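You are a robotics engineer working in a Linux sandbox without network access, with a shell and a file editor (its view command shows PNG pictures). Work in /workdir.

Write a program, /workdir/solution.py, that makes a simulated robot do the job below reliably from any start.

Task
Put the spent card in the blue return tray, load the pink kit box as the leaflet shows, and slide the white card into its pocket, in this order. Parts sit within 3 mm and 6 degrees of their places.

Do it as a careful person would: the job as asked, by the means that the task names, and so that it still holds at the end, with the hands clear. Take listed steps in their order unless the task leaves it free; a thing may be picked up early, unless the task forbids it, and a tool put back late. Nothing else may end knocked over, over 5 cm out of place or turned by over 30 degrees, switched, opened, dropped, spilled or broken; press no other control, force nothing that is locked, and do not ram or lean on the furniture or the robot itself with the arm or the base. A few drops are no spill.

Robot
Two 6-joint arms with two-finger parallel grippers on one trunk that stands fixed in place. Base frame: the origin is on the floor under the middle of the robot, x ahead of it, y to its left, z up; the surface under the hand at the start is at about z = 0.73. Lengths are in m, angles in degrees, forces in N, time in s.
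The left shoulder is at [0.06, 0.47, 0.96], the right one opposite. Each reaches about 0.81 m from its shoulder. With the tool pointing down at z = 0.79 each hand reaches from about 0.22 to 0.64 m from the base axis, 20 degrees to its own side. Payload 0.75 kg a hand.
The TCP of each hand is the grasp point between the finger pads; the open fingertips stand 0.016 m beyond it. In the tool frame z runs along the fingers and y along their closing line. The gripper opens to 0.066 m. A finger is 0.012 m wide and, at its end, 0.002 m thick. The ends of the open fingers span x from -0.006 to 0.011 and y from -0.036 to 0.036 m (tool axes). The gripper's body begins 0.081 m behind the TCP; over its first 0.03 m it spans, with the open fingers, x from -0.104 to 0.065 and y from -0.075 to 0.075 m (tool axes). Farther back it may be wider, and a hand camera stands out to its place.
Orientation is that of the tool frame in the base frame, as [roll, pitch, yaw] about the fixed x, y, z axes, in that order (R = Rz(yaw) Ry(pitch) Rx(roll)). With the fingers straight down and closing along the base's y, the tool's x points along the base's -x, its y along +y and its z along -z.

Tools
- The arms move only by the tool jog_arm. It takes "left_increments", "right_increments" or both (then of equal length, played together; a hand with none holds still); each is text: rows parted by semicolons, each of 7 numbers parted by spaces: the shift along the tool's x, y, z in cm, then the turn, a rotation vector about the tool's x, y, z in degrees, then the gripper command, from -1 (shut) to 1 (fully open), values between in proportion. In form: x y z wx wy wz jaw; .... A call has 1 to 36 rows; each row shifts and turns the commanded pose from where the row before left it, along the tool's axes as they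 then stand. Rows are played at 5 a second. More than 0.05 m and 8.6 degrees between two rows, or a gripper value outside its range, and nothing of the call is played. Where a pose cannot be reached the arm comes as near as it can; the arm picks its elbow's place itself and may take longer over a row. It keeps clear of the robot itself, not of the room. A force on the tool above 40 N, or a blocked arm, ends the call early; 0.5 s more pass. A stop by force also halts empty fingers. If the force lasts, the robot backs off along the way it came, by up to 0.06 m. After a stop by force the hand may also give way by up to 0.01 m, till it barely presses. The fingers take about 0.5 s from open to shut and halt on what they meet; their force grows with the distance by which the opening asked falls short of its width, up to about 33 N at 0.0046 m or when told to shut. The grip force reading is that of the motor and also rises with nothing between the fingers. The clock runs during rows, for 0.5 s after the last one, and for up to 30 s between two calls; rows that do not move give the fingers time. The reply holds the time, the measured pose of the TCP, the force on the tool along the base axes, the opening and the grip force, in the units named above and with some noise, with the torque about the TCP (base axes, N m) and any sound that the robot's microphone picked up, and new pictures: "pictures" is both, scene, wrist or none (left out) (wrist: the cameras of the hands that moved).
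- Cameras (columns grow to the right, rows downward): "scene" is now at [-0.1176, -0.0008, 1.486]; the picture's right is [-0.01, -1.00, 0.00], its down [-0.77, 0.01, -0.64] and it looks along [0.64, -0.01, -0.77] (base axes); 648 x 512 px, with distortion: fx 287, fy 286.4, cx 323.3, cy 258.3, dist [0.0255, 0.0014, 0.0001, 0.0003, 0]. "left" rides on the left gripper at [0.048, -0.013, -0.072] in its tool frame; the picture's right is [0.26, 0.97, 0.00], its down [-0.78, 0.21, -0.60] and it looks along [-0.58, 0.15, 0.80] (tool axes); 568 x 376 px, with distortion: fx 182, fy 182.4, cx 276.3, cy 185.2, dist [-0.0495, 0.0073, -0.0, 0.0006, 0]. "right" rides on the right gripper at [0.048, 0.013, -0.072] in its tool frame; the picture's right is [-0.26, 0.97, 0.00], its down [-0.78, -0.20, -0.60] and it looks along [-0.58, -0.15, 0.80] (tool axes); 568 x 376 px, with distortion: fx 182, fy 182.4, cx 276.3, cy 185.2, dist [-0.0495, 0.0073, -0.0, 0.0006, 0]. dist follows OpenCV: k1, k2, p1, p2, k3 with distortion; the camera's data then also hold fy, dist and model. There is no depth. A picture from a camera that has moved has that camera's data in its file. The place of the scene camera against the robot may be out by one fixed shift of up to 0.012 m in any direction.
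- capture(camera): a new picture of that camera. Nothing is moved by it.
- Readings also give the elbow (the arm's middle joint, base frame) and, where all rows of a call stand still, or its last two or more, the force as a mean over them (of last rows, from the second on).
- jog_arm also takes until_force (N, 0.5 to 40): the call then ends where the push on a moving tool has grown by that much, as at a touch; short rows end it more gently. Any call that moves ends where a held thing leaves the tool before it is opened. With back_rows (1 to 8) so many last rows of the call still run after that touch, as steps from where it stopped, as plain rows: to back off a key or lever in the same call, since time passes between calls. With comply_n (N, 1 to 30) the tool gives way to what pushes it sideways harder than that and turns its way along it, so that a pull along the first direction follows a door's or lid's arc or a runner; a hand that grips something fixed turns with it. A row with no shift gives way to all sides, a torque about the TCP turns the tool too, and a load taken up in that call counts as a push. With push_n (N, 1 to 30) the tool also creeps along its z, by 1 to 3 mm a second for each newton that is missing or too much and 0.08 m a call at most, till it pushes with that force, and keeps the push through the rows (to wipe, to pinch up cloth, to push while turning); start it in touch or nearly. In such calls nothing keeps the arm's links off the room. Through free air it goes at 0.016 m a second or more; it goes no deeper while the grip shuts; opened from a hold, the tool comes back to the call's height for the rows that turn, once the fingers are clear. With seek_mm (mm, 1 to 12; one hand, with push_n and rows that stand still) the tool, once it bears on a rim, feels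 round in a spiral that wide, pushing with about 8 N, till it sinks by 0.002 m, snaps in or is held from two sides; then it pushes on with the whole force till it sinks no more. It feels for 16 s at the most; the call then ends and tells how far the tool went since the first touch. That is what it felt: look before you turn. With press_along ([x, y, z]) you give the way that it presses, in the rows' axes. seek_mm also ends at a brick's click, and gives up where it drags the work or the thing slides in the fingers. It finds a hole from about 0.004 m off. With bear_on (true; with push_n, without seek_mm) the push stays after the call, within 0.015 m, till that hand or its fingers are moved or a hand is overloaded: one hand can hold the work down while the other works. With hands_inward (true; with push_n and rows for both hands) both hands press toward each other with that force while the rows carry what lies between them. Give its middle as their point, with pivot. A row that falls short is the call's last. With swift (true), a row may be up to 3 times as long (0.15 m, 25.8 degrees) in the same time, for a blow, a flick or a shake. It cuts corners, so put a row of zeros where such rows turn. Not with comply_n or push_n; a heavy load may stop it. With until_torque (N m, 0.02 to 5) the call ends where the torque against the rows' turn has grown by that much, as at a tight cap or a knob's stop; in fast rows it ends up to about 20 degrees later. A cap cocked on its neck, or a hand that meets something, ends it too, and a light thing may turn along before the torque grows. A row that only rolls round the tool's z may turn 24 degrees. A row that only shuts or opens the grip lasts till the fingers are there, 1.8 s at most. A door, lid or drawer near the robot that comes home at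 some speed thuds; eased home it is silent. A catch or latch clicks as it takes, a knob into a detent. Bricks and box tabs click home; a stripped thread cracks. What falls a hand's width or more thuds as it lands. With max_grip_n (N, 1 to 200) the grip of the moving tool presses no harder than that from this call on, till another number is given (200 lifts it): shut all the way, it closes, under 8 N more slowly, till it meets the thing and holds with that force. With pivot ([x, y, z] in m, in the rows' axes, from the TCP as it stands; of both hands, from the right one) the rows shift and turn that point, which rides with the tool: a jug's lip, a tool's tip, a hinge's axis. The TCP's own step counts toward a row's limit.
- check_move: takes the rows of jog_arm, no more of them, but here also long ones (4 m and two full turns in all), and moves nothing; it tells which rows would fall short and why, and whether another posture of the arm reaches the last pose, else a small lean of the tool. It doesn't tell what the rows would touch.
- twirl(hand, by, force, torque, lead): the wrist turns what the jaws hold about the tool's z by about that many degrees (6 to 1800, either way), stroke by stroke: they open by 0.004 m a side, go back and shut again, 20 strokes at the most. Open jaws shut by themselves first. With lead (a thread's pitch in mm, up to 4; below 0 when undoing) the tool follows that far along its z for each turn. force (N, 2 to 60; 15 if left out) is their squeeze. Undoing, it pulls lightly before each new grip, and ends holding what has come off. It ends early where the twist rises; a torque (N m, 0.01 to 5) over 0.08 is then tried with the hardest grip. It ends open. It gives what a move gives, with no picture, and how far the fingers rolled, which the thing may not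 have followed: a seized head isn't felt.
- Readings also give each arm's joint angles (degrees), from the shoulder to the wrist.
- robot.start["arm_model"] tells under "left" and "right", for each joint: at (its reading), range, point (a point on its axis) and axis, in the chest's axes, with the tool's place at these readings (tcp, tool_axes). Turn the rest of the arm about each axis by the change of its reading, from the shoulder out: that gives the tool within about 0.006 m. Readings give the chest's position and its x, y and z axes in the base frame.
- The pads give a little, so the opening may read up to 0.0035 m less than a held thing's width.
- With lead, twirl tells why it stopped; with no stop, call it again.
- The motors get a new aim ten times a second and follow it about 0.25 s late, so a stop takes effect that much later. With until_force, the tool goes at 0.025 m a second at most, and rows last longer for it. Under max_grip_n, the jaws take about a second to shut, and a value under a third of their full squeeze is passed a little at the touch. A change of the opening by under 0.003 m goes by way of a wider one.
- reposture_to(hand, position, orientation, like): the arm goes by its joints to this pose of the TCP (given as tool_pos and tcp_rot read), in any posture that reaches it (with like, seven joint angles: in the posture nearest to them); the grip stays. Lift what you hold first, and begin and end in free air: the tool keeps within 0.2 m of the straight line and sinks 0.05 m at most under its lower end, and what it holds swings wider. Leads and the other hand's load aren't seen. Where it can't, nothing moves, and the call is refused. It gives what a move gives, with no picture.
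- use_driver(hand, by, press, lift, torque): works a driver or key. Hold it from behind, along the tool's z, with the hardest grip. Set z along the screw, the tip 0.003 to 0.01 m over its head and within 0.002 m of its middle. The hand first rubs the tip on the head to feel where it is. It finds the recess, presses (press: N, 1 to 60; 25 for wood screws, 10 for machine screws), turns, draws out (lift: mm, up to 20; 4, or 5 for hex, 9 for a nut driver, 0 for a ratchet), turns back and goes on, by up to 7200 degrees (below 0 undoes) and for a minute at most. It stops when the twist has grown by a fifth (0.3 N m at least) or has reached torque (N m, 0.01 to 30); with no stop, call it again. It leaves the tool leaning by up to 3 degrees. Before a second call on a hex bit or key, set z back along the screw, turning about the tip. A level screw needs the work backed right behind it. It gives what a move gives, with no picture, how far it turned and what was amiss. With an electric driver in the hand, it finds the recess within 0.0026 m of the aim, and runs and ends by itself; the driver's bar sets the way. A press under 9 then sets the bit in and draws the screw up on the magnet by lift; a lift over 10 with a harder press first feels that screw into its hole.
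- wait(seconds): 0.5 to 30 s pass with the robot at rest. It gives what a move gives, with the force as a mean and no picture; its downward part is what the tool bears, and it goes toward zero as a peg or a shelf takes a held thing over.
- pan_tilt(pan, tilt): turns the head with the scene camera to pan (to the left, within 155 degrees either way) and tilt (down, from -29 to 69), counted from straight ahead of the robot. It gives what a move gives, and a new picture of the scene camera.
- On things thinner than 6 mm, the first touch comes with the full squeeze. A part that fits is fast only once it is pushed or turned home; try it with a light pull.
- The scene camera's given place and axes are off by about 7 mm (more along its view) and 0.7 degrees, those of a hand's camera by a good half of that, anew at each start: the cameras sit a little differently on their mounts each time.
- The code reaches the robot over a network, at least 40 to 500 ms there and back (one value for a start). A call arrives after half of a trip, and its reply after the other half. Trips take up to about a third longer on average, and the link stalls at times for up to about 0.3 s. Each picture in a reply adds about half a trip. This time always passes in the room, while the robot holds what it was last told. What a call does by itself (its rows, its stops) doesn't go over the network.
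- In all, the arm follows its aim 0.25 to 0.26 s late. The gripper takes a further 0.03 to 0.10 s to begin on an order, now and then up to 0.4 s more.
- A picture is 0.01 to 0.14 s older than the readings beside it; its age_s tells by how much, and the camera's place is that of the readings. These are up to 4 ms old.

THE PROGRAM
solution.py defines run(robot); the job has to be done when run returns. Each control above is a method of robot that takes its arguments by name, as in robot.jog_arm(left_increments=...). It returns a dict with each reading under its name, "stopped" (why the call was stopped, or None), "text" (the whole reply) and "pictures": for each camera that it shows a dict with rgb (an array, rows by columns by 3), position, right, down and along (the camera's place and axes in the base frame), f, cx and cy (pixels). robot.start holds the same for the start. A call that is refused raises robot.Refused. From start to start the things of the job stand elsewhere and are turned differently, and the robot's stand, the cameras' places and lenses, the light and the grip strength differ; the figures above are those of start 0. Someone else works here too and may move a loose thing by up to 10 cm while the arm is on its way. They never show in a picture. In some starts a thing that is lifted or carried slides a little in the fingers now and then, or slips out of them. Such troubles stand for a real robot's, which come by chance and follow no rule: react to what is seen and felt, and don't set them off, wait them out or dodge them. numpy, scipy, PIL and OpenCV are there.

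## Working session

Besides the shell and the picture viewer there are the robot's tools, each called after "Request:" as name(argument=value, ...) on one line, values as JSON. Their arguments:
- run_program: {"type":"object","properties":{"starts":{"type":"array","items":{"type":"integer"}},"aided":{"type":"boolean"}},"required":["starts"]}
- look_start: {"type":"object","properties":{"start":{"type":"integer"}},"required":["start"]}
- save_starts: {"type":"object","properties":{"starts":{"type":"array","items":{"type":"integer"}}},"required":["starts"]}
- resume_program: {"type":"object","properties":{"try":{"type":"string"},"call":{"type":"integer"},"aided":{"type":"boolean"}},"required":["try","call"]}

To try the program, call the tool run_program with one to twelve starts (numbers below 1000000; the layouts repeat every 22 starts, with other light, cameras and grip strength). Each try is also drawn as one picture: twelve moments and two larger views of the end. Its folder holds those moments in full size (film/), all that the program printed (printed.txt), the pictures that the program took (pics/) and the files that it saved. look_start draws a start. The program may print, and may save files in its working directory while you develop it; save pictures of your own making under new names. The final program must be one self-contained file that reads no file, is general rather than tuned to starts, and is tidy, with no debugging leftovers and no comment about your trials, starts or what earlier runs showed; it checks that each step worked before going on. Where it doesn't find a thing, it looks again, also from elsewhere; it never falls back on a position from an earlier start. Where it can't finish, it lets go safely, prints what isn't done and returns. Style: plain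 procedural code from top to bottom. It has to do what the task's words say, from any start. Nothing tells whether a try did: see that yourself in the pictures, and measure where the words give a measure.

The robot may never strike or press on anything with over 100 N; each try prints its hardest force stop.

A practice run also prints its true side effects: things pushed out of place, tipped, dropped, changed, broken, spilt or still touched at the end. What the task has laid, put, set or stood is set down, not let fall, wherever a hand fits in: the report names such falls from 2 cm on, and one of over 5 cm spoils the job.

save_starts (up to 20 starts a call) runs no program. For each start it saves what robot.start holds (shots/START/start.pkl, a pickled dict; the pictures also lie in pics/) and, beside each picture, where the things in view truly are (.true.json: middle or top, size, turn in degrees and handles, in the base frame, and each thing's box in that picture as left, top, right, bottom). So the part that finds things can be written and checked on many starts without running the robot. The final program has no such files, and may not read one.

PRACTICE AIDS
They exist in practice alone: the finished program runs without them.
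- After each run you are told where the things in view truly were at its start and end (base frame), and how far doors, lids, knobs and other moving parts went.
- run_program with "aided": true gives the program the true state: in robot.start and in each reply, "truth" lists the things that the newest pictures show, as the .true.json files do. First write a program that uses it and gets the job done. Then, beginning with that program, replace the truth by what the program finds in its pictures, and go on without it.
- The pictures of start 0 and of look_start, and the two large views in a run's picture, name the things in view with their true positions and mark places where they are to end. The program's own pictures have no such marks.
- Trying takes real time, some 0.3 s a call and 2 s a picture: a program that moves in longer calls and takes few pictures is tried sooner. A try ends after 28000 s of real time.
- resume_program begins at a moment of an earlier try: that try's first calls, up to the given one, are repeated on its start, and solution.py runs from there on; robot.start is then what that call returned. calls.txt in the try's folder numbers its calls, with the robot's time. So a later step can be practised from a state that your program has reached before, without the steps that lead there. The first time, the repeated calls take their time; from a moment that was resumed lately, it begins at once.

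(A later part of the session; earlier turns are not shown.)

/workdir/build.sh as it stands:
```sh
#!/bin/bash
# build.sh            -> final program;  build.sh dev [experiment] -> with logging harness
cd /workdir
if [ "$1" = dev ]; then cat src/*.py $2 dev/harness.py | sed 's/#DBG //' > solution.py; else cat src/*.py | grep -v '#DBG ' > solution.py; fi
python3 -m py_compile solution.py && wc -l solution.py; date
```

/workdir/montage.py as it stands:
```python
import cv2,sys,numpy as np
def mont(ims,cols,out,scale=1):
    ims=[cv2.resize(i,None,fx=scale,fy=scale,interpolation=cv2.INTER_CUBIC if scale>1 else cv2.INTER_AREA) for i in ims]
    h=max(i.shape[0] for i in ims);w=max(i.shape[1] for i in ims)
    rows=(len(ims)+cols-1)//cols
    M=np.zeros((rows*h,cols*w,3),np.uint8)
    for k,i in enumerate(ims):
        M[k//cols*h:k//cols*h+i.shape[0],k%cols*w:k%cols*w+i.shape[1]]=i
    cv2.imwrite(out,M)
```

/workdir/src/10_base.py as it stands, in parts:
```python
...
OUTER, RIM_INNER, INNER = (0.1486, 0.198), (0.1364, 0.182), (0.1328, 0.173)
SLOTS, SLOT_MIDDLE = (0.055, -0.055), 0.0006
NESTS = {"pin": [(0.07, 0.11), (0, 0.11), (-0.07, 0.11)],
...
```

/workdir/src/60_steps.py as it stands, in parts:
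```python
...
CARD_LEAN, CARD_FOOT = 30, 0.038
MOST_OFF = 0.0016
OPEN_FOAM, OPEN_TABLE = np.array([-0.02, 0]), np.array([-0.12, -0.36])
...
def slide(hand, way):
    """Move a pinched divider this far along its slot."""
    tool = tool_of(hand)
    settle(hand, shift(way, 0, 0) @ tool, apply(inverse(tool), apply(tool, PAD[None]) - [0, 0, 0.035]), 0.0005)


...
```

```bash
cd /workdir && sed -i 's/apply(tool, PAD\[None\]) - \[0, 0, 0.035\]/apply(tool, PAD[None]) - [0, 0, 0.015]/; s/^MOST_OFF = 0.0016/MOST_OFF = 0.0017/' src/60_steps.py && sed -i 's/(0.055, -0.055), 0.0006/(0.055, -0.055), 0.0008/' src/10_base.py && ./build.sh && python3 dev/lint.py && cp solution.py tmp/final_035.py && rm -rf tmp/src_035 && cp -r src tmp/src_035; diff <(cat tmp/final_031.py) solution.py
```

```text
2316 solution.py
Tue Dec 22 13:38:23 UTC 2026
unused ['run']
33c33
< SLOTS = (0.055, -0.055)
---
> SLOTS, SLOT_MIDDLE = (0.055, -0.055), 0.0008
1805a1806
> MOST_OFF = 0.0017
1999a2001,2057
> def slide(hand, way):
>     """Move a pinched divider this far along its slot."""
>     tool = tool_of(hand)
>     settle(hand, shift(way, 0, 0) @ tool, apply(inverse(tool), apply(tool, PAD[None]) - [0, 0, 0.015]), 0.0005)
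> 
> 
> def near_end_off(view, y):
>     """How far the near end of the divider in this slot is from its place, or None if it does not show clear of the rim."""
>     def outline(eye, reach=None):
>         edges = block_edges(SIZES["divider"], eye, BLUE)
>         return edges[(edges[:, 0] < 0) & (edges[:, 2] > FOAM - SLOT_FLOOR + 0.004)]
> 
>     seat = shift(SLOT_MIDDLE, y, SLOT_FLOOR)
>     pose = fit([view], outline, seat, spread_of((4, 0.5, 0.5), (1.5, 0.2, 0.2)), (9, 5, 3, 2, 2))["pose"]
>     edges = find_edges(view, pose, outline(apply(inverse(pose), view["pose"][:3, 3])), 1)[0]
>     shows = (np.abs(edges[:, 5]) > 0.9).sum() >= 5 and view["pose"][0, 3] > -RIM_INNER[0] - 0.002
>     return pose[0, 3] - SLOT_MIDDLE if shows else None
> 
> 
> def off_middle(y, views):
>     """How far the divider in this slot stands from its middle. That it is far off must show in two views."""
>     offs = [off for view in views if (off := near_end_off(view, y)) is not None]
>     for hand, x in itertools.product(sorted(HANDS, key=lambda hand: -SIDE[hand] * y), (-0.085, -0.055)):
>         if len(offs) > 1 or (offs and abs(offs[0]) < 0.7 * MOST_OFF):
>             break
>         go_home(OTHER[hand])
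>         swing = -90 * SIDE[hand] - heading_to(hand, (x, y))
>         offs += [off for view in look_at(hand, (x, y, 0.14), 0.19, swing, 25) if (off := near_end_off(view, y)) is not None]
>     return np.mean(offs) if offs and np.ptp(offs) < MOST_OFF else min(offs, key=abs, default=0)
> 
> 
> def centre_divider(thing, seat, views):
>     """A divider has play along its slot; so pinch it and slide it till it stands in the middle."""
>     off = off_middle(seat[1, 3], views)
>     for _ in range(3):
>         if abs(off) < MOST_OFF:
>             break
>         thing["pose"], blocks = shift(off, 0, 0) @ seat, obstacles(None, [thing])
>         ways = [(*best_tool(grasp, dict(thing, lift=0), blocks, False), grasp) for grasp in grasps_of("divider", False)]
>         _, tool, grasp = max(ways, key=lambda way: way[0] - way[2]["cost"] / 3)
>         if tool is None:
>             break
>         hand = grasp["hand"]
>         go_home(OTHER[hand])
>         grip(hand, grasp["opening"], rest=0)
>         travel(hand, drawn_back(tool, grasp["back"]))
>         look(hand)
>         glide(hand, tool)
>         settle(hand, tool, PAD[None], 0.0015)
>         grip(hand, 0)
>         attempt(slide, hand, -off)
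>         open_and_withdraw(hand, grasp)
>         off = off_middle(seat[1, 3], [])
>     if abs(off) > 0.003:
>         raise Trouble("the divider does not come to the middle of its slot")
> 
> 
2013a2072,2073
>     if kind == "divider":
>         centre_divider(thing, seat, views[1:2])
2036a2097,2098
>     if kind == "divider" and place["at"] == "goal":
>         slide(hand, goal["pose"][0, 3] - pose_of(thing)[0, 3])
2144c2206
<     goals += [dict(kind="divider", pose=shift(0, y, SLOT_FLOOR), lift=0.124) for y in SLOTS[::-1]]
---
>     goals += [dict(kind="divider", pose=shift(SLOT_MIDDLE, y, SLOT_FLOOR), lift=0.124) for y in SLOTS[::-1]]
```

Request:
run_program(starts=[178,179,180,181,182,183,184,185,186,187,188,189])

```text
start 178: the program ran to its end; ended at 1176 s after 838 calls; force stops 0; side effects: none; picture: runs/035_start178/film.png
truly, at the start (base frame, m): spent card middle [0.418, -0.05, 0.907], turned -90.0 degrees; blue return tray top [0.717, -0.439, 0.733], turned -94.0 degrees; divider middle [0.578, 0.378, 0.786], turned -88.0 degrees; divider middle [0.579, 0.328, 0.786], turned -88.0 degrees; flanged pin middle [0.414, -0.354, 0.759], turned 142.0 degrees; flanged pin middle [0.371, -0.575, 0.755], turned 108.0 degrees; flanged pin middle [0.51, -0.563, 0.755], turned -133.0 degrees; hex stopper middle [0.321, -0.473, 0.747], turned -3.0 degrees; hex stopper middle [0.343, -0.254, 0.747], turned 119.0 degrees; hex stopper middle [0.492, -0.377, 0.751], turned -160.0 degrees; bump stop middle [0.425, -0.485, 0.757], turned 2.0 degrees; bump stop middle [0.325, -0.388, 0.753], turned 171.0 degrees; order card middle [0.581, 0.277, 0.775], turned 2.0 degrees; kit box middle [0.564, -0.05, 0.844], turned -90.0 degrees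; picking tray middle [0.47, -0.415, 0.735], turned -90.0 degrees
truly, at the end (base frame, m): spent card middle [0.725, -0.433, 0.735], turned -92.0 degrees; blue return tray top [0.715, -0.439, 0.733], turned -95.0 degrees; divider middle [0.573, 0.008, 0.852], turned -90.0 degrees; divider middle [0.572, -0.103, 0.852], turned 90.0 degrees; flanged pin middle [0.643, 0.063, 0.849], turned 148.0 degrees; flanged pin middle [0.503, 0.062, 0.849], turned 118.0 degrees; flanged pin middle [0.572, 0.062, 0.849], turned -150.0 degrees; hex stopper middle [0.503, -0.047, 0.844], turned 150.0 degrees; hex stopper middle [0.573, -0.047, 0.844], turned -150.0 degrees; hex stopper middle [0.642, -0.047, 0.844], turned 150.0 degrees; bump stop middle [0.613, -0.158, 0.847], turned -38.0 degrees; bump stop middle [0.532, -0.158, 0.847], turned -170.0 degrees; order card middle [0.418, -0.047, 0.907], turned -90.0 degrees; picking tray middle [0.47, -0.415, 0.735], turned -90.0 degrees; slotted stand middle [0.579, 0.328, 0.745], turned -88.0 degrees
Setback: the pin is not where it was.
Setback: the pin does not go in.
Setback: the pin does not go in.
Setback: the divider does not go in.
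The job is done.

start 179: the program ran to its end; ended at 847 s after 495 calls; force stops 0; side effects: none; picture: runs/035_start179/film.png
truly, at the start (base frame, m): spent card middle [0.368, 0.05, 0.907], turned -90.0 degrees; blue return tray top [0.701, -0.317, 0.733], turned -85.0 degrees; divider middle [0.603, 0.435, 0.786], turned -93.0 degrees; divider middle [0.6, 0.385, 0.786], turned -93.0 degrees; flanged pin middle [0.292, -0.307, 0.755], turned -67.0 degrees; flanged pin middle [0.285, -0.245, 0.755], turned 140.0 degrees; flanged pin middle [0.5, -0.3, 0.759], turned -148.0 degrees; hex stopper middle [0.299, -0.079, 0.747], turned 50.0 degrees; hex stopper middle [0.376, -0.32, 0.751], turned 85.0 degrees; hex stopper middle [0.286, -0.411, 0.747], turned -116.0 degrees; bump stop middle [0.293, -0.17, 0.753], turned -131.0 degrees; bump stop middle [0.407, -0.399, 0.757], turned -39.0 degrees; order card middle [0.598, 0.335, 0.775], turned -3.0 degrees; kit box middle [0.514, 0.05, 0.844], turned -90.0 degrees; picking tray middle [0.425, -0.328, 0.735], turned -93.0 degrees
truly, at the end (base frame, m): spent card middle [0.715, -0.314, 0.735], turned -86.0 degrees; blue return tray top [0.701, -0.317, 0.733], turned -86.0 degrees; divider middle [0.521, 0.106, 0.852], turned -90.0 degrees; divider middle [0.521, -0.005, 0.852], turned -90.0 degrees; flanged pin middle [0.451, 0.161, 0.849], turned 23.0 degrees; flanged pin middle [0.521, 0.161, 0.849], turned 140.0 degrees; flanged pin middle [0.592, 0.16, 0.849], turned -78.0 degrees; hex stopper middle [0.591, 0.05, 0.844], turned 30.0 degrees; hex stopper middle [0.52, 0.051, 0.844], turned 32.0 degrees; hex stopper middle [0.451, 0.051, 0.844], turned -151.0 degrees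; bump stop middle [0.481, -0.058, 0.847], turned -150.0 degrees; bump stop middle [0.56, -0.059, 0.847], turned -129.0 degrees; order card middle [0.366, 0.05, 0.907], turned -90.0 degrees; picking tray middle [0.425, -0.328, 0.735], turned -93.0 degrees; slotted stand middle [0.6, 0.385, 0.745], turned -93.0 degrees
The job is done.

start 180: the program ran to its end; ended at 1006 s after 533 calls; force stops 0; side effects: none; picture: runs/035_start180/film.png
truly, at the start (base frame, m): spent card middle [0.418, 0.0, 0.907], turned -90.0 degrees; blue return tray top [0.648, -0.388, 0.733], turned -85.0 degrees; divider middle [0.588, 0.435, 0.786], turned -100.0 degrees; divider middle [0.579, 0.385, 0.786], turned -100.0 degrees; flanged pin middle [0.334, -0.367, 0.755], turned -111.0 degrees; flanged pin middle [0.457, -0.239, 0.755], turned -47.0 degrees; flanged pin middle [0.513, -0.431, 0.759], turned 31.0 degrees; hex stopper middle [0.336, -0.106, 0.747], turned -149.0 degrees; hex stopper middle [0.336, -0.175, 0.747], turned 85.0 degrees; hex stopper middle [0.373, -0.243, 0.747], turned -23.0 degrees; bump stop middle [0.528, -0.365, 0.757], turned -79.0 degrees; bump stop middle [0.495, -0.52, 0.753], turned -121.0 degrees; order card middle [0.571, 0.335, 0.775], turned -10.0 degrees; kit box middle [0.564, 0.0, 0.844], turned -90.0 degrees; picking tray middle [0.47, -0.365, 0.735], turned -90.0 degrees
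truly, at the end (base frame, m): spent card middle [0.66, -0.384, 0.735], turned 94.0 degrees; blue return tray top [0.649, -0.389, 0.733], turned -85.0 degrees; divider middle [0.572, -0.053, 0.852], turned 90.0 degrees; divider middle [0.571, 0.057, 0.852], turned -90.0 degrees; flanged pin middle [0.501, 0.112, 0.849], turned 146.0 degrees; flanged pin middle [0.571, 0.113, 0.849], turned -56.0 degrees; flanged pin middle [0.642, 0.113, 0.849], turned -159.0 degrees; hex stopper middle [0.572, 0.002, 0.844], turned -149.0 degrees; hex stopper middle [0.641, 0.002, 0.844], turned 90.0 degrees; hex stopper middle [0.502, 0.002, 0.844], turned -28.0 degrees; bump stop middle [0.611, -0.108, 0.847], turned -60.0 degrees; bump stop middle [0.533, -0.107, 0.847], turned -60.0 degrees; order card middle [0.417, 0.002, 0.907], turned -90.0 degrees; picking tray middle [0.471, -0.364, 0.735], turned -90.0 degrees; slotted stand middle [0.579, 0.385, 0.745], turned -100.0 degrees
Setback: the pin is not where it was.
The job is done.

start 181: the program ran to its end; ended at 1020 s after 541 calls; force stops 0; side effects: none; picture: runs/035_start181/film.png
truly, at the start (base frame, m): spent card middle [0.418, 0.05, 0.907], turned -90.0 degrees; blue return tray top [0.678, -0.361, 0.733], turned -88.0 degrees; divider middle [0.44, 0.464, 0.786], turned -62.0 degrees; divider middle [0.463, 0.42, 0.786], turned -62.0 degrees; flanged pin middle [0.342, -0.138, 0.755], turned -173.0 degrees; flanged pin middle [0.351, -0.353, 0.755], turned -168.0 degrees; flanged pin middle [0.34, -0.218, 0.755], turned -136.0 degrees; hex stopper middle [0.34, 0.104, 0.747], turned -6.0 degrees; hex stopper middle [0.419, -0.257, 0.751], turned 110.0 degrees; hex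 stopper middle [0.622, -0.201, 0.747], turned 85.0 degrees; bump stop middle [0.54, -0.281, 0.757], turned -73.0 degrees; bump stop middle [0.515, -0.479, 0.753], turned 15.0 degrees; order card middle [0.487, 0.375, 0.775], turned 28.0 degrees; kit box middle [0.564, 0.05, 0.844], turned -90.0 degrees; slotted stand middle [0.463, 0.42, 0.745], turned -62.0 degrees
truly, at the end (base frame, m): spent card middle [0.689, -0.359, 0.735], turned -86.0 degrees; blue return tray top [0.678, -0.361, 0.733], turned -88.0 degrees; divider middle [0.569, 0.105, 0.852], turned -90.0 degrees; divider middle [0.571, -0.005, 0.852], turned -90.0 degrees; flanged pin middle [0.64, 0.161, 0.849], turned -99.0 degrees; flanged pin middle [0.501, 0.16, 0.849], turned 59.0 degrees; flanged pin middle [0.571, 0.16, 0.849], turned 39.0 degrees; hex stopper middle [0.641, 0.05, 0.844], turned -90.0 degrees; hex stopper middle [0.57, 0.05, 0.844], turned -90.0 degrees; hex stopper middle [0.501, 0.05, 0.844], turned 32.0 degrees; bump stop middle [0.61, -0.06, 0.847], turned -38.0 degrees; bump stop middle [0.531, -0.06, 0.847], turned -79.0 degrees; order card middle [0.415, 0.049, 0.907], turned -90.0 degrees; slotted stand middle [0.462, 0.42, 0.745], turned -63.0 degrees; picking tray middle [0.47, -0.316, 0.735], turned -90.0 degrees
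Setback: the right arm stopped in row 10 (right hand): the held thing left the tool; the commanded pose is now the measured one.
The job is done.

start 182: the program ran to its end; ended at 883 s after 492 calls; force stops 0; side effects: none; picture: runs/035_start182/film.png
truly, at the start (base frame, m): spent card middle [0.368, -0.05, 0.907], turned -90.0 degrees; blue return tray top [0.623, -0.458, 0.733], turned -105.0 degrees; divider middle [0.584, 0.328, 0.786], turned -117.0 degrees; divider middle [0.561, 0.283, 0.786], turned -117.0 degrees; flanged pin middle [0.442, -0.381, 0.759], turned 11.0 degrees; flanged pin middle [0.293, -0.395, 0.755], turned 101.0 degrees; flanged pin middle [0.306, -0.223, 0.755], turned -144.0 degrees; hex stopper middle [0.282, -0.301, 0.747], turned 166.0 degrees; hex stopper middle [0.458, -0.57, 0.747], turned 86.0 degrees; hex stopper middle [0.287, -0.077, 0.747], turned 70.0 degrees; bump stop middle [0.421, -0.48, 0.757], turned -102.0 degrees; bump stop middle [0.304, -0.568, 0.753], turned -83.0 degrees; order card middle [0.538, 0.238, 0.775], turned -27.0 degrees; kit box middle [0.514, -0.05, 0.844], turned -90.0 degrees; picking tray middle [0.42, -0.415, 0.735], turned -90.0 degrees; slotted stand middle [0.561, 0.283, 0.745], turned -117.0 degrees
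truly, at the end (base frame, m): spent card middle [0.628, -0.454, 0.735], turned -106.0 degrees; blue return tray top [0.621, -0.457, 0.733], turned -105.0 degrees; divider middle [0.523, -0.106, 0.852], turned 91.0 degrees; divider middle [0.522, 0.004, 0.852], turned -89.0 degrees; flanged pin middle [0.591, 0.06, 0.849], turned -49.0 degrees; flanged pin middle [0.522, 0.059, 0.849], turned 23.0 degrees; flanged pin middle [0.451, 0.058, 0.849], turned -48.0 degrees; hex stopper middle [0.523, -0.051, 0.844], turned 91.0 degrees; hex stopper middle [0.593, -0.05, 0.844], turned 91.0 degrees; hex stopper middle [0.453, -0.052, 0.844], turned 91.0 degrees; bump stop middle [0.565, -0.16, 0.847], turned -152.0 degrees; bump stop middle [0.483, -0.161, 0.847], turned -22.0 degrees; order card middle [0.368, -0.053, 0.907], turned -89.0 degrees; picking tray middle [0.42, -0.415, 0.735], turned -90.0 degrees; return tray middle [0.621, -0.457, 0.752], turned -105.0 degrees
The job is done.

start 183: the program ran to its end; ended at 1039 s after 545 calls; force stops 0; side effects: none; picture: runs/035_start183/film.png
truly, at the start (base frame, m): spent card middle [0.368, 0.05, 0.907], turned -90.0 degrees; blue return tray top [0.67, -0.313, 0.733], turned -98.0 degrees; divider middle [0.441, 0.446, 0.786], turned -119.0 degrees; divider middle [0.417, 0.403, 0.786], turned -119.0 degrees; flanged pin middle [0.369, -0.396, 0.759], turned 128.0 degrees; flanged pin middle [0.412, -0.226, 0.759], turned 83.0 degrees; flanged pin middle [0.475, -0.448, 0.755], turned 167.0 degrees; hex stopper middle [0.286, -0.346, 0.747], turned 50.0 degrees; hex stopper middle [0.289, -0.194, 0.747], turned 62.0 degrees; hex stopper middle [0.39, -0.285, 0.751],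 turned 105.0 degrees; bump stop middle [0.489, -0.284, 0.757], turned 50.0 degrees; bump stop middle [0.324, -0.483, 0.753], turned -154.0 degrees; order card middle [0.392, 0.359, 0.775], turned -29.0 degrees; kit box middle [0.514, 0.05, 0.844], turned -90.0 degrees; picking tray middle [0.42, -0.315, 0.735], turned -90.0 degrees; return tray middle [0.67, -0.313, 0.752], turned -98.0 degrees
truly, at the end (base frame, m): spent card middle [0.681, -0.314, 0.735], turned -97.0 degrees; blue return tray top [0.67, -0.313, 0.733], turned -99.0 degrees; divider middle [0.522, -0.005, 0.852], turned 90.0 degrees; divider middle [0.521, 0.105, 0.852], turned -90.0 degrees; flanged pin middle [0.451, 0.16, 0.849], turned 18.0 degrees; flanged pin middle [0.521, 0.16, 0.849], turned 135.0 degrees; flanged pin middle [0.591, 0.159, 0.849], turned -53.0 degrees; hex stopper middle [0.451, 0.051, 0.844], turned 31.0 degrees; hex stopper middle [0.52, 0.05, 0.844], turned -30.0 degrees; hex stopper middle [0.591, 0.05, 0.844], turned 30.0 degrees; bump stop middle [0.559, -0.061, 0.847], turned 60.0 degrees; bump stop middle [0.481, -0.06, 0.847], turned -14.0 degrees; order card middle [0.366, 0.049, 0.907], turned -90.0 degrees; slotted stand middle [0.416, 0.403, 0.745], turned -119.0 degrees; picking tray middle [0.421, -0.314, 0.735], turned -90.0 degrees
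The job is done.

start 184: the program ran to its end; ended at 930 s after 532 calls; force stops 0; side effects: kb card is still touched; picture: runs/035_start184/film.png
truly, at the start (base frame, m): spent card middle [0.368, -0.05, 0.907], turned -90.0 degrees; blue return tray top [0.632, -0.448, 0.733], turned -73.0 degrees; divider middle [0.498, 0.348, 0.786], turned -68.0 degrees; divider middle [0.517, 0.302, 0.786], turned -68.0 degrees; flanged pin middle [0.301, -0.35, 0.755], turned 136.0 degrees; flanged pin middle [0.302, -0.136, 0.755], turned -30.0 degrees; flanged pin middle [0.327, -0.574, 0.755], turned -142.0 degrees; hex stopper middle [0.415, -0.353, 0.751], turned -72.0 degrees; hex stopper middle [0.401, -0.508, 0.751], turned 7.0 degrees; hex stopper middle [0.295, -0.234, 0.747], turned 9.0 degrees; bump stop middle [0.454, -0.415, 0.757], turned -160.0 degrees; bump stop middle [0.411, -0.278, 0.753], turned -94.0 degrees; order card middle [0.535, 0.255, 0.775], turned 22.0 degrees; kit box middle [0.514, -0.05, 0.844], turned -90.0 degrees; picking tray middle [0.424, -0.419, 0.735], turned -89.0 degrees
truly, at the end (base frame, m): spent card middle [0.638, -0.443, 0.735], turned 107.0 degrees; blue return tray top [0.633, -0.448, 0.733], turned -73.0 degrees; divider middle [0.521, 0.007, 0.852], turned -90.0 degrees; divider middle [0.522, -0.103, 0.852], turned 90.0 degrees; flanged pin middle [0.521, 0.062, 0.849], turned 65.0 degrees; flanged pin middle [0.592, 0.062, 0.849], turned -20.0 degrees; flanged pin middle [0.452, 0.063, 0.849], turned -116.0 degrees; hex stopper middle [0.591, -0.047, 0.844], turned -150.0 degrees; hex stopper middle [0.522, -0.048, 0.844], turned -32.0 degrees; hex stopper middle [0.452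, -0.047, 0.844], turned -89.0 degrees; bump stop middle [0.563, -0.158, 0.847], turned -110.0 degrees; bump stop middle [0.481, -0.158, 0.847], turned 96.0 degrees; order card middle [0.36, 0.487, 1.052], turned -1.0 degrees; picking tray middle [0.424, -0.42, 0.735], turned -89.0 degrees; slotted stand middle [0.516, 0.303, 0.745], turned -68.0 degrees
Setback: the white card does not show in the left hand.
Setback: the white card does not show in the left hand.
Setback: the stand is nowhere to be seen.
Giving up: the white card is not where a hand can take it.
Not in place: white card.

start 185: the program ran to its end; ended at 941 s after 545 calls; force stops 0; side effects: none; picture: runs/035_start185/film.png
truly, at the start (base frame, m): spent card middle [0.368, 0.05, 0.907], turned -90.0 degrees; blue return tray top [0.616, -0.315, 0.733], turned -101.0 degrees; divider middle [0.425, 0.443, 0.786], turned -66.0 degrees; divider middle [0.446, 0.397, 0.786], turned -66.0 degrees; flanged pin middle [0.458, -0.192, 0.755], turned -25.0 degrees; flanged pin middle [0.417, -0.372, 0.759], turned -7.0 degrees; flanged pin middle [0.283, -0.311, 0.755], turned 161.0 degrees; hex stopper middle [0.415, -0.315, 0.751], turned -32.0 degrees; hex stopper middle [0.461, -0.259, 0.751], turned -89.0 degrees; hex stopper middle [0.6, -0.484, 0.747], turned -104.0 degrees; bump stop middle [0.478, -0.315, 0.757], turned -79.0 degrees; bump stop middle [0.324, -0.479, 0.753], turned -17.0 degrees; order card middle [0.466, 0.351, 0.775], turned 24.0 degrees; kit box middle [0.514, 0.05, 0.844], turned -90.0 degrees; picking tray middle [0.42, -0.315, 0.735], turned -90.0 degrees; slotted stand middle [0.446, 0.397, 0.745], turned -66.0 degrees
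truly, at the end (base frame, m): spent card middle [0.626, -0.315, 0.735], turned -101.0 degrees; blue return tray top [0.614, -0.315, 0.733], turned -102.0 degrees; divider middle [0.521, 0.107, 0.852], turned -90.0 degrees; divider middle [0.52, -0.004, 0.852], turned -90.0 degrees; flanged pin middle [0.45, 0.16, 0.849], turned -34.0 degrees; flanged pin middle [0.591, 0.161, 0.849], turned 24.0 degrees; flanged pin middle [0.52, 0.161, 0.849], turned 131.0 degrees; hex stopper middle [0.451, 0.051, 0.844], turned -28.0 degrees; hex stopper middle [0.521, 0.052, 0.844], turned -151.0 degrees; hex stopper middle [0.591, 0.051, 0.844], turned -150.0 degrees; bump stop middle [0.561, -0.059, 0.847], turned -158.0 degrees; bump stop middle [0.481, -0.059, 0.847], turned -66.0 degrees; order card middle [0.368, 0.05, 0.907], turned -90.0 degrees; slotted stand middle [0.446, 0.397, 0.745], turned -66.0 degrees; picking tray middle [0.419, -0.315, 0.735], turned -90.0 degrees
Setback: the pin slid to the edge of the fingers.
The job is done.

start 186: the program ran to its end; ended at 1373 s after 487 calls; force stops 4, the hardest at 40 N; side effects: kb box was pushed out of place; kb box is still touched; picture: runs/035_start186/film.png
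truly, at the start (base frame, m): spent card middle [0.368, 0.0, 0.907], turned -90.0 degrees; blue return tray top [0.704, -0.365, 0.733], turned -83.0 degrees; divider middle [0.529, 0.435, 0.786], turned -78.0 degrees; divider middle [0.54, 0.387, 0.786], turned -78.0 degrees; flanged pin middle [0.321, -0.504, 0.755], turned 17.0 degrees; flanged pin middle [0.404, -0.441, 0.759], turned 104.0 degrees; flanged pin middle [0.277, -0.309, 0.755], turned 166.0 degrees; hex stopper middle [0.289, -0.185, 0.747], turned 32.0 degrees; hex stopper middle [0.384, -0.281, 0.751], turned 7.0 degrees; hex stopper middle [0.39, -0.337, 0.751], turned 150.0 degrees; bump stop middle [0.593, -0.437, 0.753], turned 110.0 degrees; bump stop middle [0.284, -0.43, 0.753], turned -102.0 degrees; order card middle [0.55, 0.337, 0.775], turned 12.0 degrees; kit box middle [0.514, 0.0, 0.844], turned -90.0 degrees
truly, at the end (base frame, m): spent card middle [0.715, -0.36, 0.735], turned -82.0 degrees; blue return tray top [0.704, -0.365, 0.733], turned -83.0 degrees; divider middle [0.529, 0.435, 0.786], turned -78.0 degrees; divider middle [0.54, 0.387, 0.786], turned -78.0 degrees; flanged pin middle [0.334, 0.213, 0.869], turned 158.0 degrees; flanged pin middle [0.34, 0.125, 0.871], turned -71.0 degrees; hex stopper middle [0.289, -0.185, 0.747], turned 32.0 degrees; hex stopper middle [0.384, -0.281, 0.751], turned 7.0 degrees; hex stopper middle [0.39, -0.337, 0.751], turned 150.0 degrees; bump stop middle [0.593, -0.437, 0.753], turned 110.0 degrees; bump stop middle [0.284, -0.43, 0.753], turned -102.0 degrees; order card middle [0.55, 0.337, 0.775], turned 12.0 degrees; picking tray middle [0.419, -0.358, 0.735], turned -92.0 degrees; slotted stand middle [0.54, 0.387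, 0.745], turned -78.0 degrees; kit box middle [0.213, 0.16, 0.899], turned -160.0 degrees
Setback: the left arm stopped in row 20 (left hand): the held thing left the tool; the commanded pose is now the measured one.
Setback: the pin is not where it was.
Setback: the pin is not where it was.
Setback: the right hand missed the pin.
Setback: the right hand missed the pin.
Setback: the pin is not where it was.
Setback: the right arm stopped in row 19 (right hand): the held thing left the tool; the commanded pose is now the measured one.
Setback: the pin is not where it was.
Setback: the left arm stopped in row 16 (left hand): the arm was blocked (hand on something outside); the commanded pose is now the measured one.
Setback: the left arm stopped in row 9 (left hand): the arm was blocked; the commanded pose is now the measured one.
Setback: the pin lay where no hand gets round it.
Setback: the left arm stopped in row 9 (left hand): the force on the tool passed its limit at 40 N (the readings are from after the stop); the commanded pose is now the measured one.
Setback: the left arm stopped in row 6 (left hand): the force on the tool passed its limit at 40 N (the readings are from after the stop); the commanded pose is now the measured one.
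Setback: the left arm stopped in row 26 (left hand): the force on the tool passed its limit at 40 N (the readings are from after the stop); the commanded pose is now the measured one.
Setback: the left arm stopped in row 27 (left hand): the force on the tool passed its limit at 40 N (the readings are from after the stop); the commanded pose is now the measured one.
Giving up: the pin does not get to its place.
Not in place: pin, stopper, stopper, stopper, bump stop, bump stop, divider, divider, white card.

start 187: the program ran to its end; ended at 880 s after 504 calls; force stops 0; side effects: none; picture: runs/035_start187/film.png
truly, at the start (base frame, m): spent card middle [0.368, 0.05, 0.907], turned -90.0 degrees; blue return tray top [0.693, -0.328, 0.733], turned -70.0 degrees; divider middle [0.411, 0.46, 0.786], turned -89.0 degrees; divider middle [0.412, 0.41, 0.786], turned -89.0 degrees; flanged pin middle [0.285, -0.414, 0.755], turned -46.0 degrees; flanged pin middle [0.285, -0.317, 0.755], turned 50.0 degrees; flanged pin middle [0.404, -0.19, 0.755], turned -67.0 degrees; hex stopper middle [0.313, -0.029, 0.747], turned -70.0 degrees; hex stopper middle [0.366, -0.462, 0.747], turned 124.0 degrees; hex stopper middle [0.4, -0.367, 0.751], turned 145.0 degrees; bump stop middle [0.542, -0.428, 0.753], turned 105.0 degrees; bump stop middle [0.408, -0.253, 0.757], turned 146.0 degrees; order card middle [0.414, 0.36, 0.775], turned 1.0 degrees; kit box middle [0.514, 0.05, 0.844], turned -90.0 degrees; picking tray middle [0.42, -0.315, 0.735], turned -90.0 degrees
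truly, at the end (base frame, m): spent card middle [0.7, -0.322, 0.735], turned 107.0 degrees; blue return tray top [0.692, -0.328, 0.733], turned -70.0 degrees; divider middle [0.521, 0.105, 0.852], turned -90.0 degrees; divider middle [0.521, -0.006, 0.852], turned -90.0 degrees; flanged pin middle [0.522, 0.159, 0.849], turned 143.0 degrees; flanged pin middle [0.592, 0.159, 0.849], turned 45.0 degrees; flanged pin middle [0.452, 0.16, 0.849], turned -86.0 degrees; hex stopper middle [0.451, 0.049, 0.844], turned 150.0 degrees; hex stopper middle [0.521, 0.05, 0.844], turned 92.0 degrees; hex stopper middle [0.59, 0.049, 0.844], turned 90.0 degrees; bump stop middle [0.561, -0.06, 0.847], turned 129.0 degrees; bump stop middle [0.48, -0.06, 0.847], turned 166.0 degrees; order card middle [0.366, 0.049, 0.907], turned -90.0 degrees; slotted stand middle [0.412, 0.41, 0.745], turned -89.0 degrees; picking tray middle [0.42, -0.316, 0.735], turned -90.0 degrees
Setback: the bump stop is not where it was.
The job is done.

start 188: the program ran to its end; ended at 1046 s after 620 calls; force stops 0; side effects: none; picture: runs/035_start188/film.png
truly, at the start (base frame, m): spent card middle [0.418, 0.0, 0.907], turned -90.0 degrees; blue return tray top [0.705, -0.391, 0.733], turned -107.0 degrees; divider middle [0.456, 0.417, 0.786], turned -83.0 degrees; divider middle [0.462, 0.368, 0.786], turned -83.0 degrees; flanged pin middle [0.336, -0.235, 0.755], turned 49.0 degrees; flanged pin middle [0.338, -0.309, 0.755], turned 145.0 degrees; flanged pin middle [0.502, -0.233, 0.755], turned -135.0 degrees; hex stopper middle [0.361, -0.022, 0.747], turned -62.0 degrees; hex stopper middle [0.335, -0.369, 0.747], turned 116.0 degrees; hex stopper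 middle [0.552, -0.53, 0.747], turned 70.0 degrees; bump stop middle [0.539, -0.412, 0.757], turned 92.0 degrees; bump stop middle [0.48, -0.326, 0.757], turned -71.0 degrees; order card middle [0.469, 0.318, 0.775], turned 7.0 degrees; kit box middle [0.564, 0.0, 0.844], turned -90.0 degrees; slotted stand middle [0.462, 0.368, 0.745], turned -83.0 degrees; picking tray middle [0.47, -0.365, 0.735], turned -90.0 degrees
truly, at the end (base frame, m): spent card middle [0.714, -0.393, 0.735], turned -108.0 degrees; blue return tray top [0.701, -0.391, 0.733], turned -109.0 degrees; divider middle [0.57, 0.056, 0.852], turned 90.0 degrees; divider middle [0.571, -0.055, 0.852], turned 90.0 degrees; flanged pin middle [0.64, 0.111, 0.849], turned -175.0 degrees; flanged pin middle [0.571, 0.111, 0.849], turned -76.0 degrees; flanged pin middle [0.501, 0.111, 0.849], turned -90.0 degrees; hex stopper middle [0.571, 0.0, 0.844], turned -30.0 degrees; hex stopper middle [0.502, 0.001, 0.844], turned -89.0 degrees; hex stopper middle [0.641, 0.0, 0.844], turned -149.0 degrees; bump stop middle [0.61, -0.109, 0.847], turned 144.0 degrees; bump stop middle [0.531, -0.11, 0.847], turned -31.0 degrees; order card middle [0.419, 0.0, 0.907], turned -90.0 degrees; slotted stand middle [0.462, 0.368, 0.745], turned -83.0 degrees; picking tray middle [0.471, -0.366, 0.735], turned -90.0 degrees
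Setback: the divider has turned in the fingers.
The job is done.

start 189: the program ran to its end; ended at 1045 s after 576 calls; force stops 0; side effects: none; picture: runs/035_start189/film.png
truly, at the start (base frame, m): spent card middle [0.418, 0.0, 0.907], turned -90.0 degrees; blue return tray top [0.75, -0.381, 0.733], turned -86.0 degrees; divider middle [0.603, 0.437, 0.786], turned -116.0 degrees; divider middle [0.581, 0.392, 0.786], turned -116.0 degrees; flanged pin middle [0.495, -0.243, 0.755], turned 99.0 degrees; flanged pin middle [0.342, -0.082, 0.755], turned -146.0 degrees; flanged pin middle [0.323, -0.324, 0.755], turned 42.0 degrees; hex stopper middle [0.34, -0.39, 0.747], turned -95.0 degrees; hex stopper middle [0.622, -0.27, 0.747], turned -126.0 degrees; hex stopper middle [0.393, -0.537, 0.747], turned -176.0 degrees; bump stop middle [0.562, -0.519, 0.753], turned 3.0 degrees; bump stop middle [0.468, -0.328, 0.757], turned -14.0 degrees; order card middle [0.558, 0.347, 0.775], turned -26.0 degrees; picking tray middle [0.47, -0.365, 0.735], turned -90.0 degrees; kit box middle [0.564, 0.0, 0.844], turned -90.0 degrees
truly, at the end (base frame, m): spent card middle [0.759, -0.384, 0.735], turned -84.0 degrees; blue return tray top [0.75, -0.382, 0.733], turned -86.0 degrees; divider middle [0.571, -0.054, 0.852], turned 90.0 degrees; divider middle [0.57, 0.057, 0.852], turned -90.0 degrees; flanged pin middle [0.57, 0.111, 0.849], turned 81.0 degrees; flanged pin middle [0.64, 0.112, 0.849], turned -128.0 degrees; flanged pin middle [0.5, 0.111, 0.849], turned -99.0 degrees; hex stopper middle [0.571, 0.001, 0.844], turned 30.0 degrees; hex stopper middle [0.641, 0.001, 0.844], turned -150.0 degrees; hex stopper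 middle [0.502, 0.001, 0.844], turned -30.0 degrees; bump stop middle [0.611, -0.109, 0.847], turned 44.0 degrees; bump stop middle [0.531, -0.109, 0.847], turned -24.0 degrees; order card middle [0.416, -0.001, 0.907], turned -90.0 degrees; picking tray middle [0.47, -0.366, 0.735], turned -90.0 degrees; slotted stand middle [0.581, 0.392, 0.745], turned -116.0 degrees
Setback: the stopper is not where it was.
The job is done.
```

```bash
cd /workdir; cat dev/pp.py; tail -52 runs/035_start184/calls.txt | cut -c1-90 | awk '{printf "%s | ", substr($0,1,46)}'; echo; ls runs/035_start184/pics | grep png | tail -30 | tr '\n' ' '; ls runs/035_start186/pics | grep png | tail -60 | tr '\n' ' '
```

```text
import sys,glob,cv2
sys.path.insert(0,'/workdir')
from montage import mont
d=sys.argv[1]; a=d.split('.'); d=glob.glob(f'/workdir/runs/{int(a[0]):03d}_*start{a[1]}')[0]
ims=[]
for n in sys.argv[4:]:
    f=glob.glob(f'{d}/pics/{int(n):03d}_*.png')[0]; im=cv2.imread(f); cv2.putText(im,f.split('/')[-1][:-4],(3,20),0,0.7,(0,0,255),2); ims.append(im)
mont(ims,int(sys.argv[2]),'/workdir/tmp/a.png',float(sys.argv[3]))
481 832.0 s jog_arm | 482 832.2 s capture | 483 832.5 s capture | 484 832.7 s capture | 485 834.7 s jog_arm | 486 835.7 s jog_arm | 487 835.9 s capture | 488 836.2 s capture | 489 836.5 s capture | 490 837.8 s jog_arm | 491 838.9 s jog_arm | 492 841.2 s jog_arm | 493 843.3 s jog_arm | 494 843.5 s capture | 495 843.8 s capture | 496 848.2 s jog_arm | 497 848.4 s capture | 498 851.4 s jog_arm | 499 851.6 s capture | 500 857.3 s jog_arm | 501 862.0 s jog_arm | 502 862.2 s capture | 503 863.7 s jog_arm | 504 863.9 s capture | 505 865.8 s jog_arm | 506 866.9 s jog_arm | 507 868.5 s jog_arm | 508 870.8 s jog_arm | 509 871.0 s capture | 510 871.3 s capture | 511 872.8 s jog_arm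 | 512 872.9 s capture | 513 873.2 s capture | 514 878.2 s jog_arm | 515 878.4 s capture | 516 882.4 s jog_arm | 517 882.6 s capture | 518 885.6 s jog_arm | 519 885.8 s capture | 520 895.7 s jog_arm | 521 895.9 s capture | 522 899.9 s jog_arm | 523 900.0 s capture | 524 903.1 s jog_arm | 525 903.3 s capture | 526 912.5 s jog_arm | 527 912.7 s capture | 528 916.7 s jog_arm | 529 916.9 s capture | 530 919.7 s jog_arm | 531 919.9 s capture | 532 929.5 s jog_arm | 
518_right.png 519_scene.png 521_left.png 522_right.png 523_scene.png 527_left.png 528_right.png 529_scene.png 532_left.png 533_right.png 534_scene.png 539_left.png 540_right.png 542_left.png 544_right.png 547_left.png 549_left.png 554_left.png 555_scene.png 557_left.png 558_scene.png 560_scene.png 562_left.png 564_left.png 566_scene.png 568_left.png 570_left.png 572_scene.png 574_left.png 576_left.png 393_left.png 395_left.png 397_left.png 400_right.png 402_right.png 405_right.png 407_right.png 409_right.png 411_right.png 413_right.png 415_right.png 418_left.png 420_left.png 423_left.png 425_left.png 427_scene.png 429_left.png 431_left.png 433_left.png 435_left.png 437_left.png 439_left.png 441_left.png 443_left.png 445_left.png 448_scene.png 450_left.png 452_left.png 454_left.png 456_left.png 458_left.png 461_right.png 463_right.png 465_right.png 467_right.png 469_right.png 471_right.png 474_right.png 476_right.png 479_left.png 481_left.png 483_left.png 490_left.png 497_scene.png 499_left.png 501_left.png 507_scene.png 509_left.png 511_left.png 513_left.png 515_left.png 517_left.png 519_left.png 521_left.png 525_scene.png 527_left.png 529_left.png 531_left.png 533_left.png 535_left.png 
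```

View /workdir/runs/035_start186/film.png

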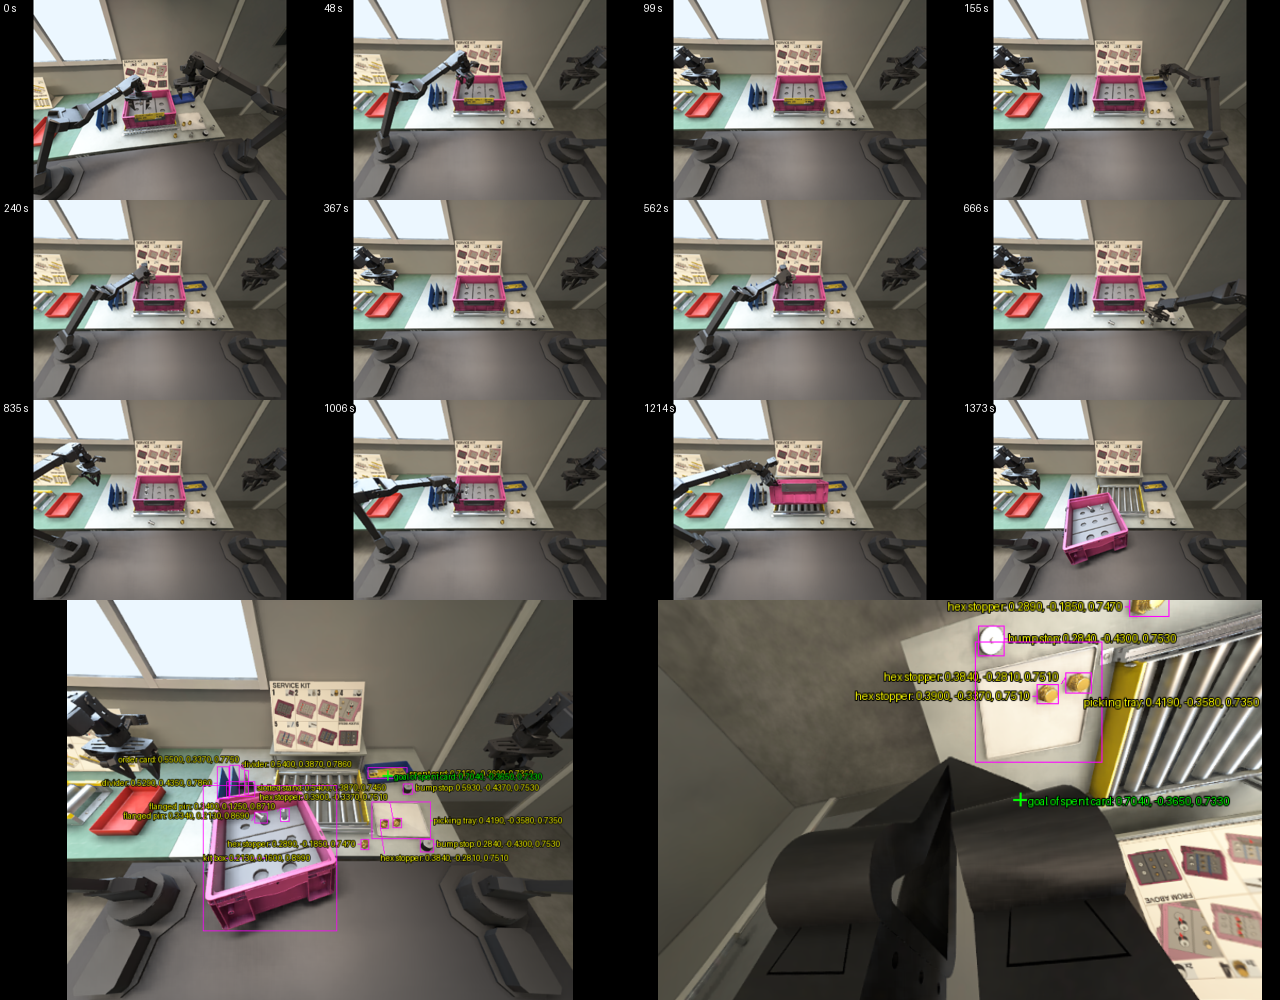

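```bash
cd /workdir; ls runs | tail -15; cat src/70_run.py; wc -l src/*
```

```text
034_start172
034_start173
034_start174
035_start178
035_start179
035_start180
035_start181
035_start182
035_start183
035_start184
035_start185
035_start186
035_start187
035_start188
035_start189


# ---------------------------------------------------------------- the job

def goals_in_order():
    """What goes where, in the leaflet's order; far nests before near ones."""
    goals = [dict(kind="spent card")]
    goals += [dict(kind=kind, pose=shift(x, y, NEST_FLOOR[kind]), lift=FOAM - NEST_FLOOR[kind] + 0.012)
              for kind in NESTS for x, y in NESTS[kind]]
    goals += [dict(kind="divider", pose=shift(SLOT_MIDDLE, y, SLOT_FLOOR), lift=0.124) for y in SLOTS[::-1]]
    goals.append(dict(kind="white card", pose=shift(*POCKET) @ turn("y", -3) @ turn("z", 90), lift=0.06))
    return [dict(goal, at="goal", thing=None) for goal in goals]


def find_missing(goal):
    """Look for what has been lost from sight."""
    for kind in NESTS:
        while count_of(kind) < COUNTS[kind]:
            search_part(kind)
            #DBG tell(kind)
    if goal["kind"] == "spent card":
        survey_blue("tray", "right", find_tray)
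        goal.update(tray_place())
    if count_of(goal["kind"]) < COUNTS[goal["kind"]]:
        search_plate(goal["kind"])


def choice_for(kind):
    """The things of a kind to go on with: the one in a hand, else one that is in the way in the box, else any."""
    waiting = [thing for thing in things if thing["kind"] == kind and thing["at"] != "goal"]
    return [t for t in waiting if t["at"] == "hand"] or [t for t in waiting if at_box(t)] or waiting


def advance(goal):
    """Do the next step toward a goal: take a thing, pass it on, or put it down."""
    find_missing(goal)
    kind, choice = goal["kind"], choice_for(goal["kind"])
    fallen = any(lean_of(pose_of(thing)) > 12 for thing in choice)
    leg = (not fallen and plan(choice, goal, False)) or plan(choice, goal, True)
    way = not leg and kind in NESTS and choice[0]["at"] == "rest" and best_shove(choice[0])
    if way:
        #DBG dbg('SHOVE', kind, fmt(choice[0]["pose"]), way[0], fmt(way[2]), fmt(way[3]))
        shove(choice[0], *way)
        raise Trouble(f"the {kind} lay where no hand gets round it")
    leg = leg or plan(choice, goal, True, slack=True)
    if not leg:
        raise Trouble(f"no hand can bring the {kind} to its place")
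    thing, grasp, tool, place = leg
    #DBG dbg('PLAN', kind, fmt(pose_of(thing)), '%.1f' % world['merit'], grasp['hand'], 'carry' if grasp is thing else 'take', apply(inverse(grasp['pose']), PAD) * 1e3, fmt(tool), '->', place['at'], fmt(place['pose']))
    if grasp is not thing:
        take(thing, grasp, tool)
    elif place["at"] == "hand":
        thing["border"] = place["border"]
        hover(thing["hand"], place, tool)
        check_hold(thing["hand"])
    elif kind == "spent card":
        lay_card(thing["hand"], place, tool, goal)
    else:
        put(thing["hand"], place, tool, goal)
    #DBG if goal["thing"]: tell(kind)


def take_stock():
    """After a setback, see whether the hands still hold what they held."""
    world["unseen"] = 0
    for hand in HANDS:
        if arms[hand]["held"] is not None:
            attempt(grip, hand, 0, 2)
        if arms[hand]["held"] is not None and not attempt(check_hold, hand) and arms[hand]["width"] < 0.0008:
            lose(arms[hand]["held"])


def start_afresh(kind):
    """A part that gives the same trouble twice may not be as it was thought to be; so put it down and find it anew."""
    thing = choice_for(kind)[0]
    if thing["at"] == "hand":
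        set_aside(thing["hand"])
    lose(thing)


def achieve(goal):
    """Work toward a goal till it is reached or too much has gone wrong."""
    kind = goal["kind"]
    world.update(setbacks=0, troubles=[])
    for _ in range(40):
        if not attempt(advance, goal):
            #DBG dbg('SETBACK', next(r['t'] for r in reversed(_LOG) if r.get('t'))); tell(goal["kind"])
            world["setbacks"] += 1
            again = world["troubles"][-2:-1] == world["troubles"][-1:]
            take_stock()
            if again and kind in NESTS and count_of(kind) == COUNTS[kind]:
                world["troubles"].clear()
                attempt(start_afresh, kind)
        if goal["thing"] is not None:
            return
        if world["setbacks"] == 9:
            break
    raise DeadEnd(f"the {kind} does not get to its place")


def survey():
    survey_blue("stand", "left", find_stand)
    survey_blue("tray", "right", find_tray)
    survey_parts()
    #DBG [dbg(t['kind'], fmt(t['pose'])) for t in things]


def run(robot):
    goals = goals_in_order()
    begin(robot)
    add("spent card", IN_POCKET)
    try:
        for step in (get_ready, survey):
            if not attempt(step) and not attempt(step):
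                raise DeadEnd("the things of the job cannot be made out")
        for goal in goals:
            achieve(goal)
    except DeadEnd as end:
        print(f"Giving up: {end}.")
    world["unseen"] = 0
    for hand in HANDS:
        if arms[hand]["held"] is not None:
            attempt(set_aside, hand)
        attempt(go_home, hand)
    undone = [goal["kind"] for goal in goals if goal["thing"] is None]
    print(f"Not in place: {', '.join(undone)}." if undone else "The job is done.")
   256 src/10_base.py
   388 src/20_edges.py
   459 src/30_motion.py
   153 src/40_find.py
   197 src/50_grasps.py
   363 src/55_survey.py
   403 src/60_steps.py
   126 src/70_run.py
  2345 total
```

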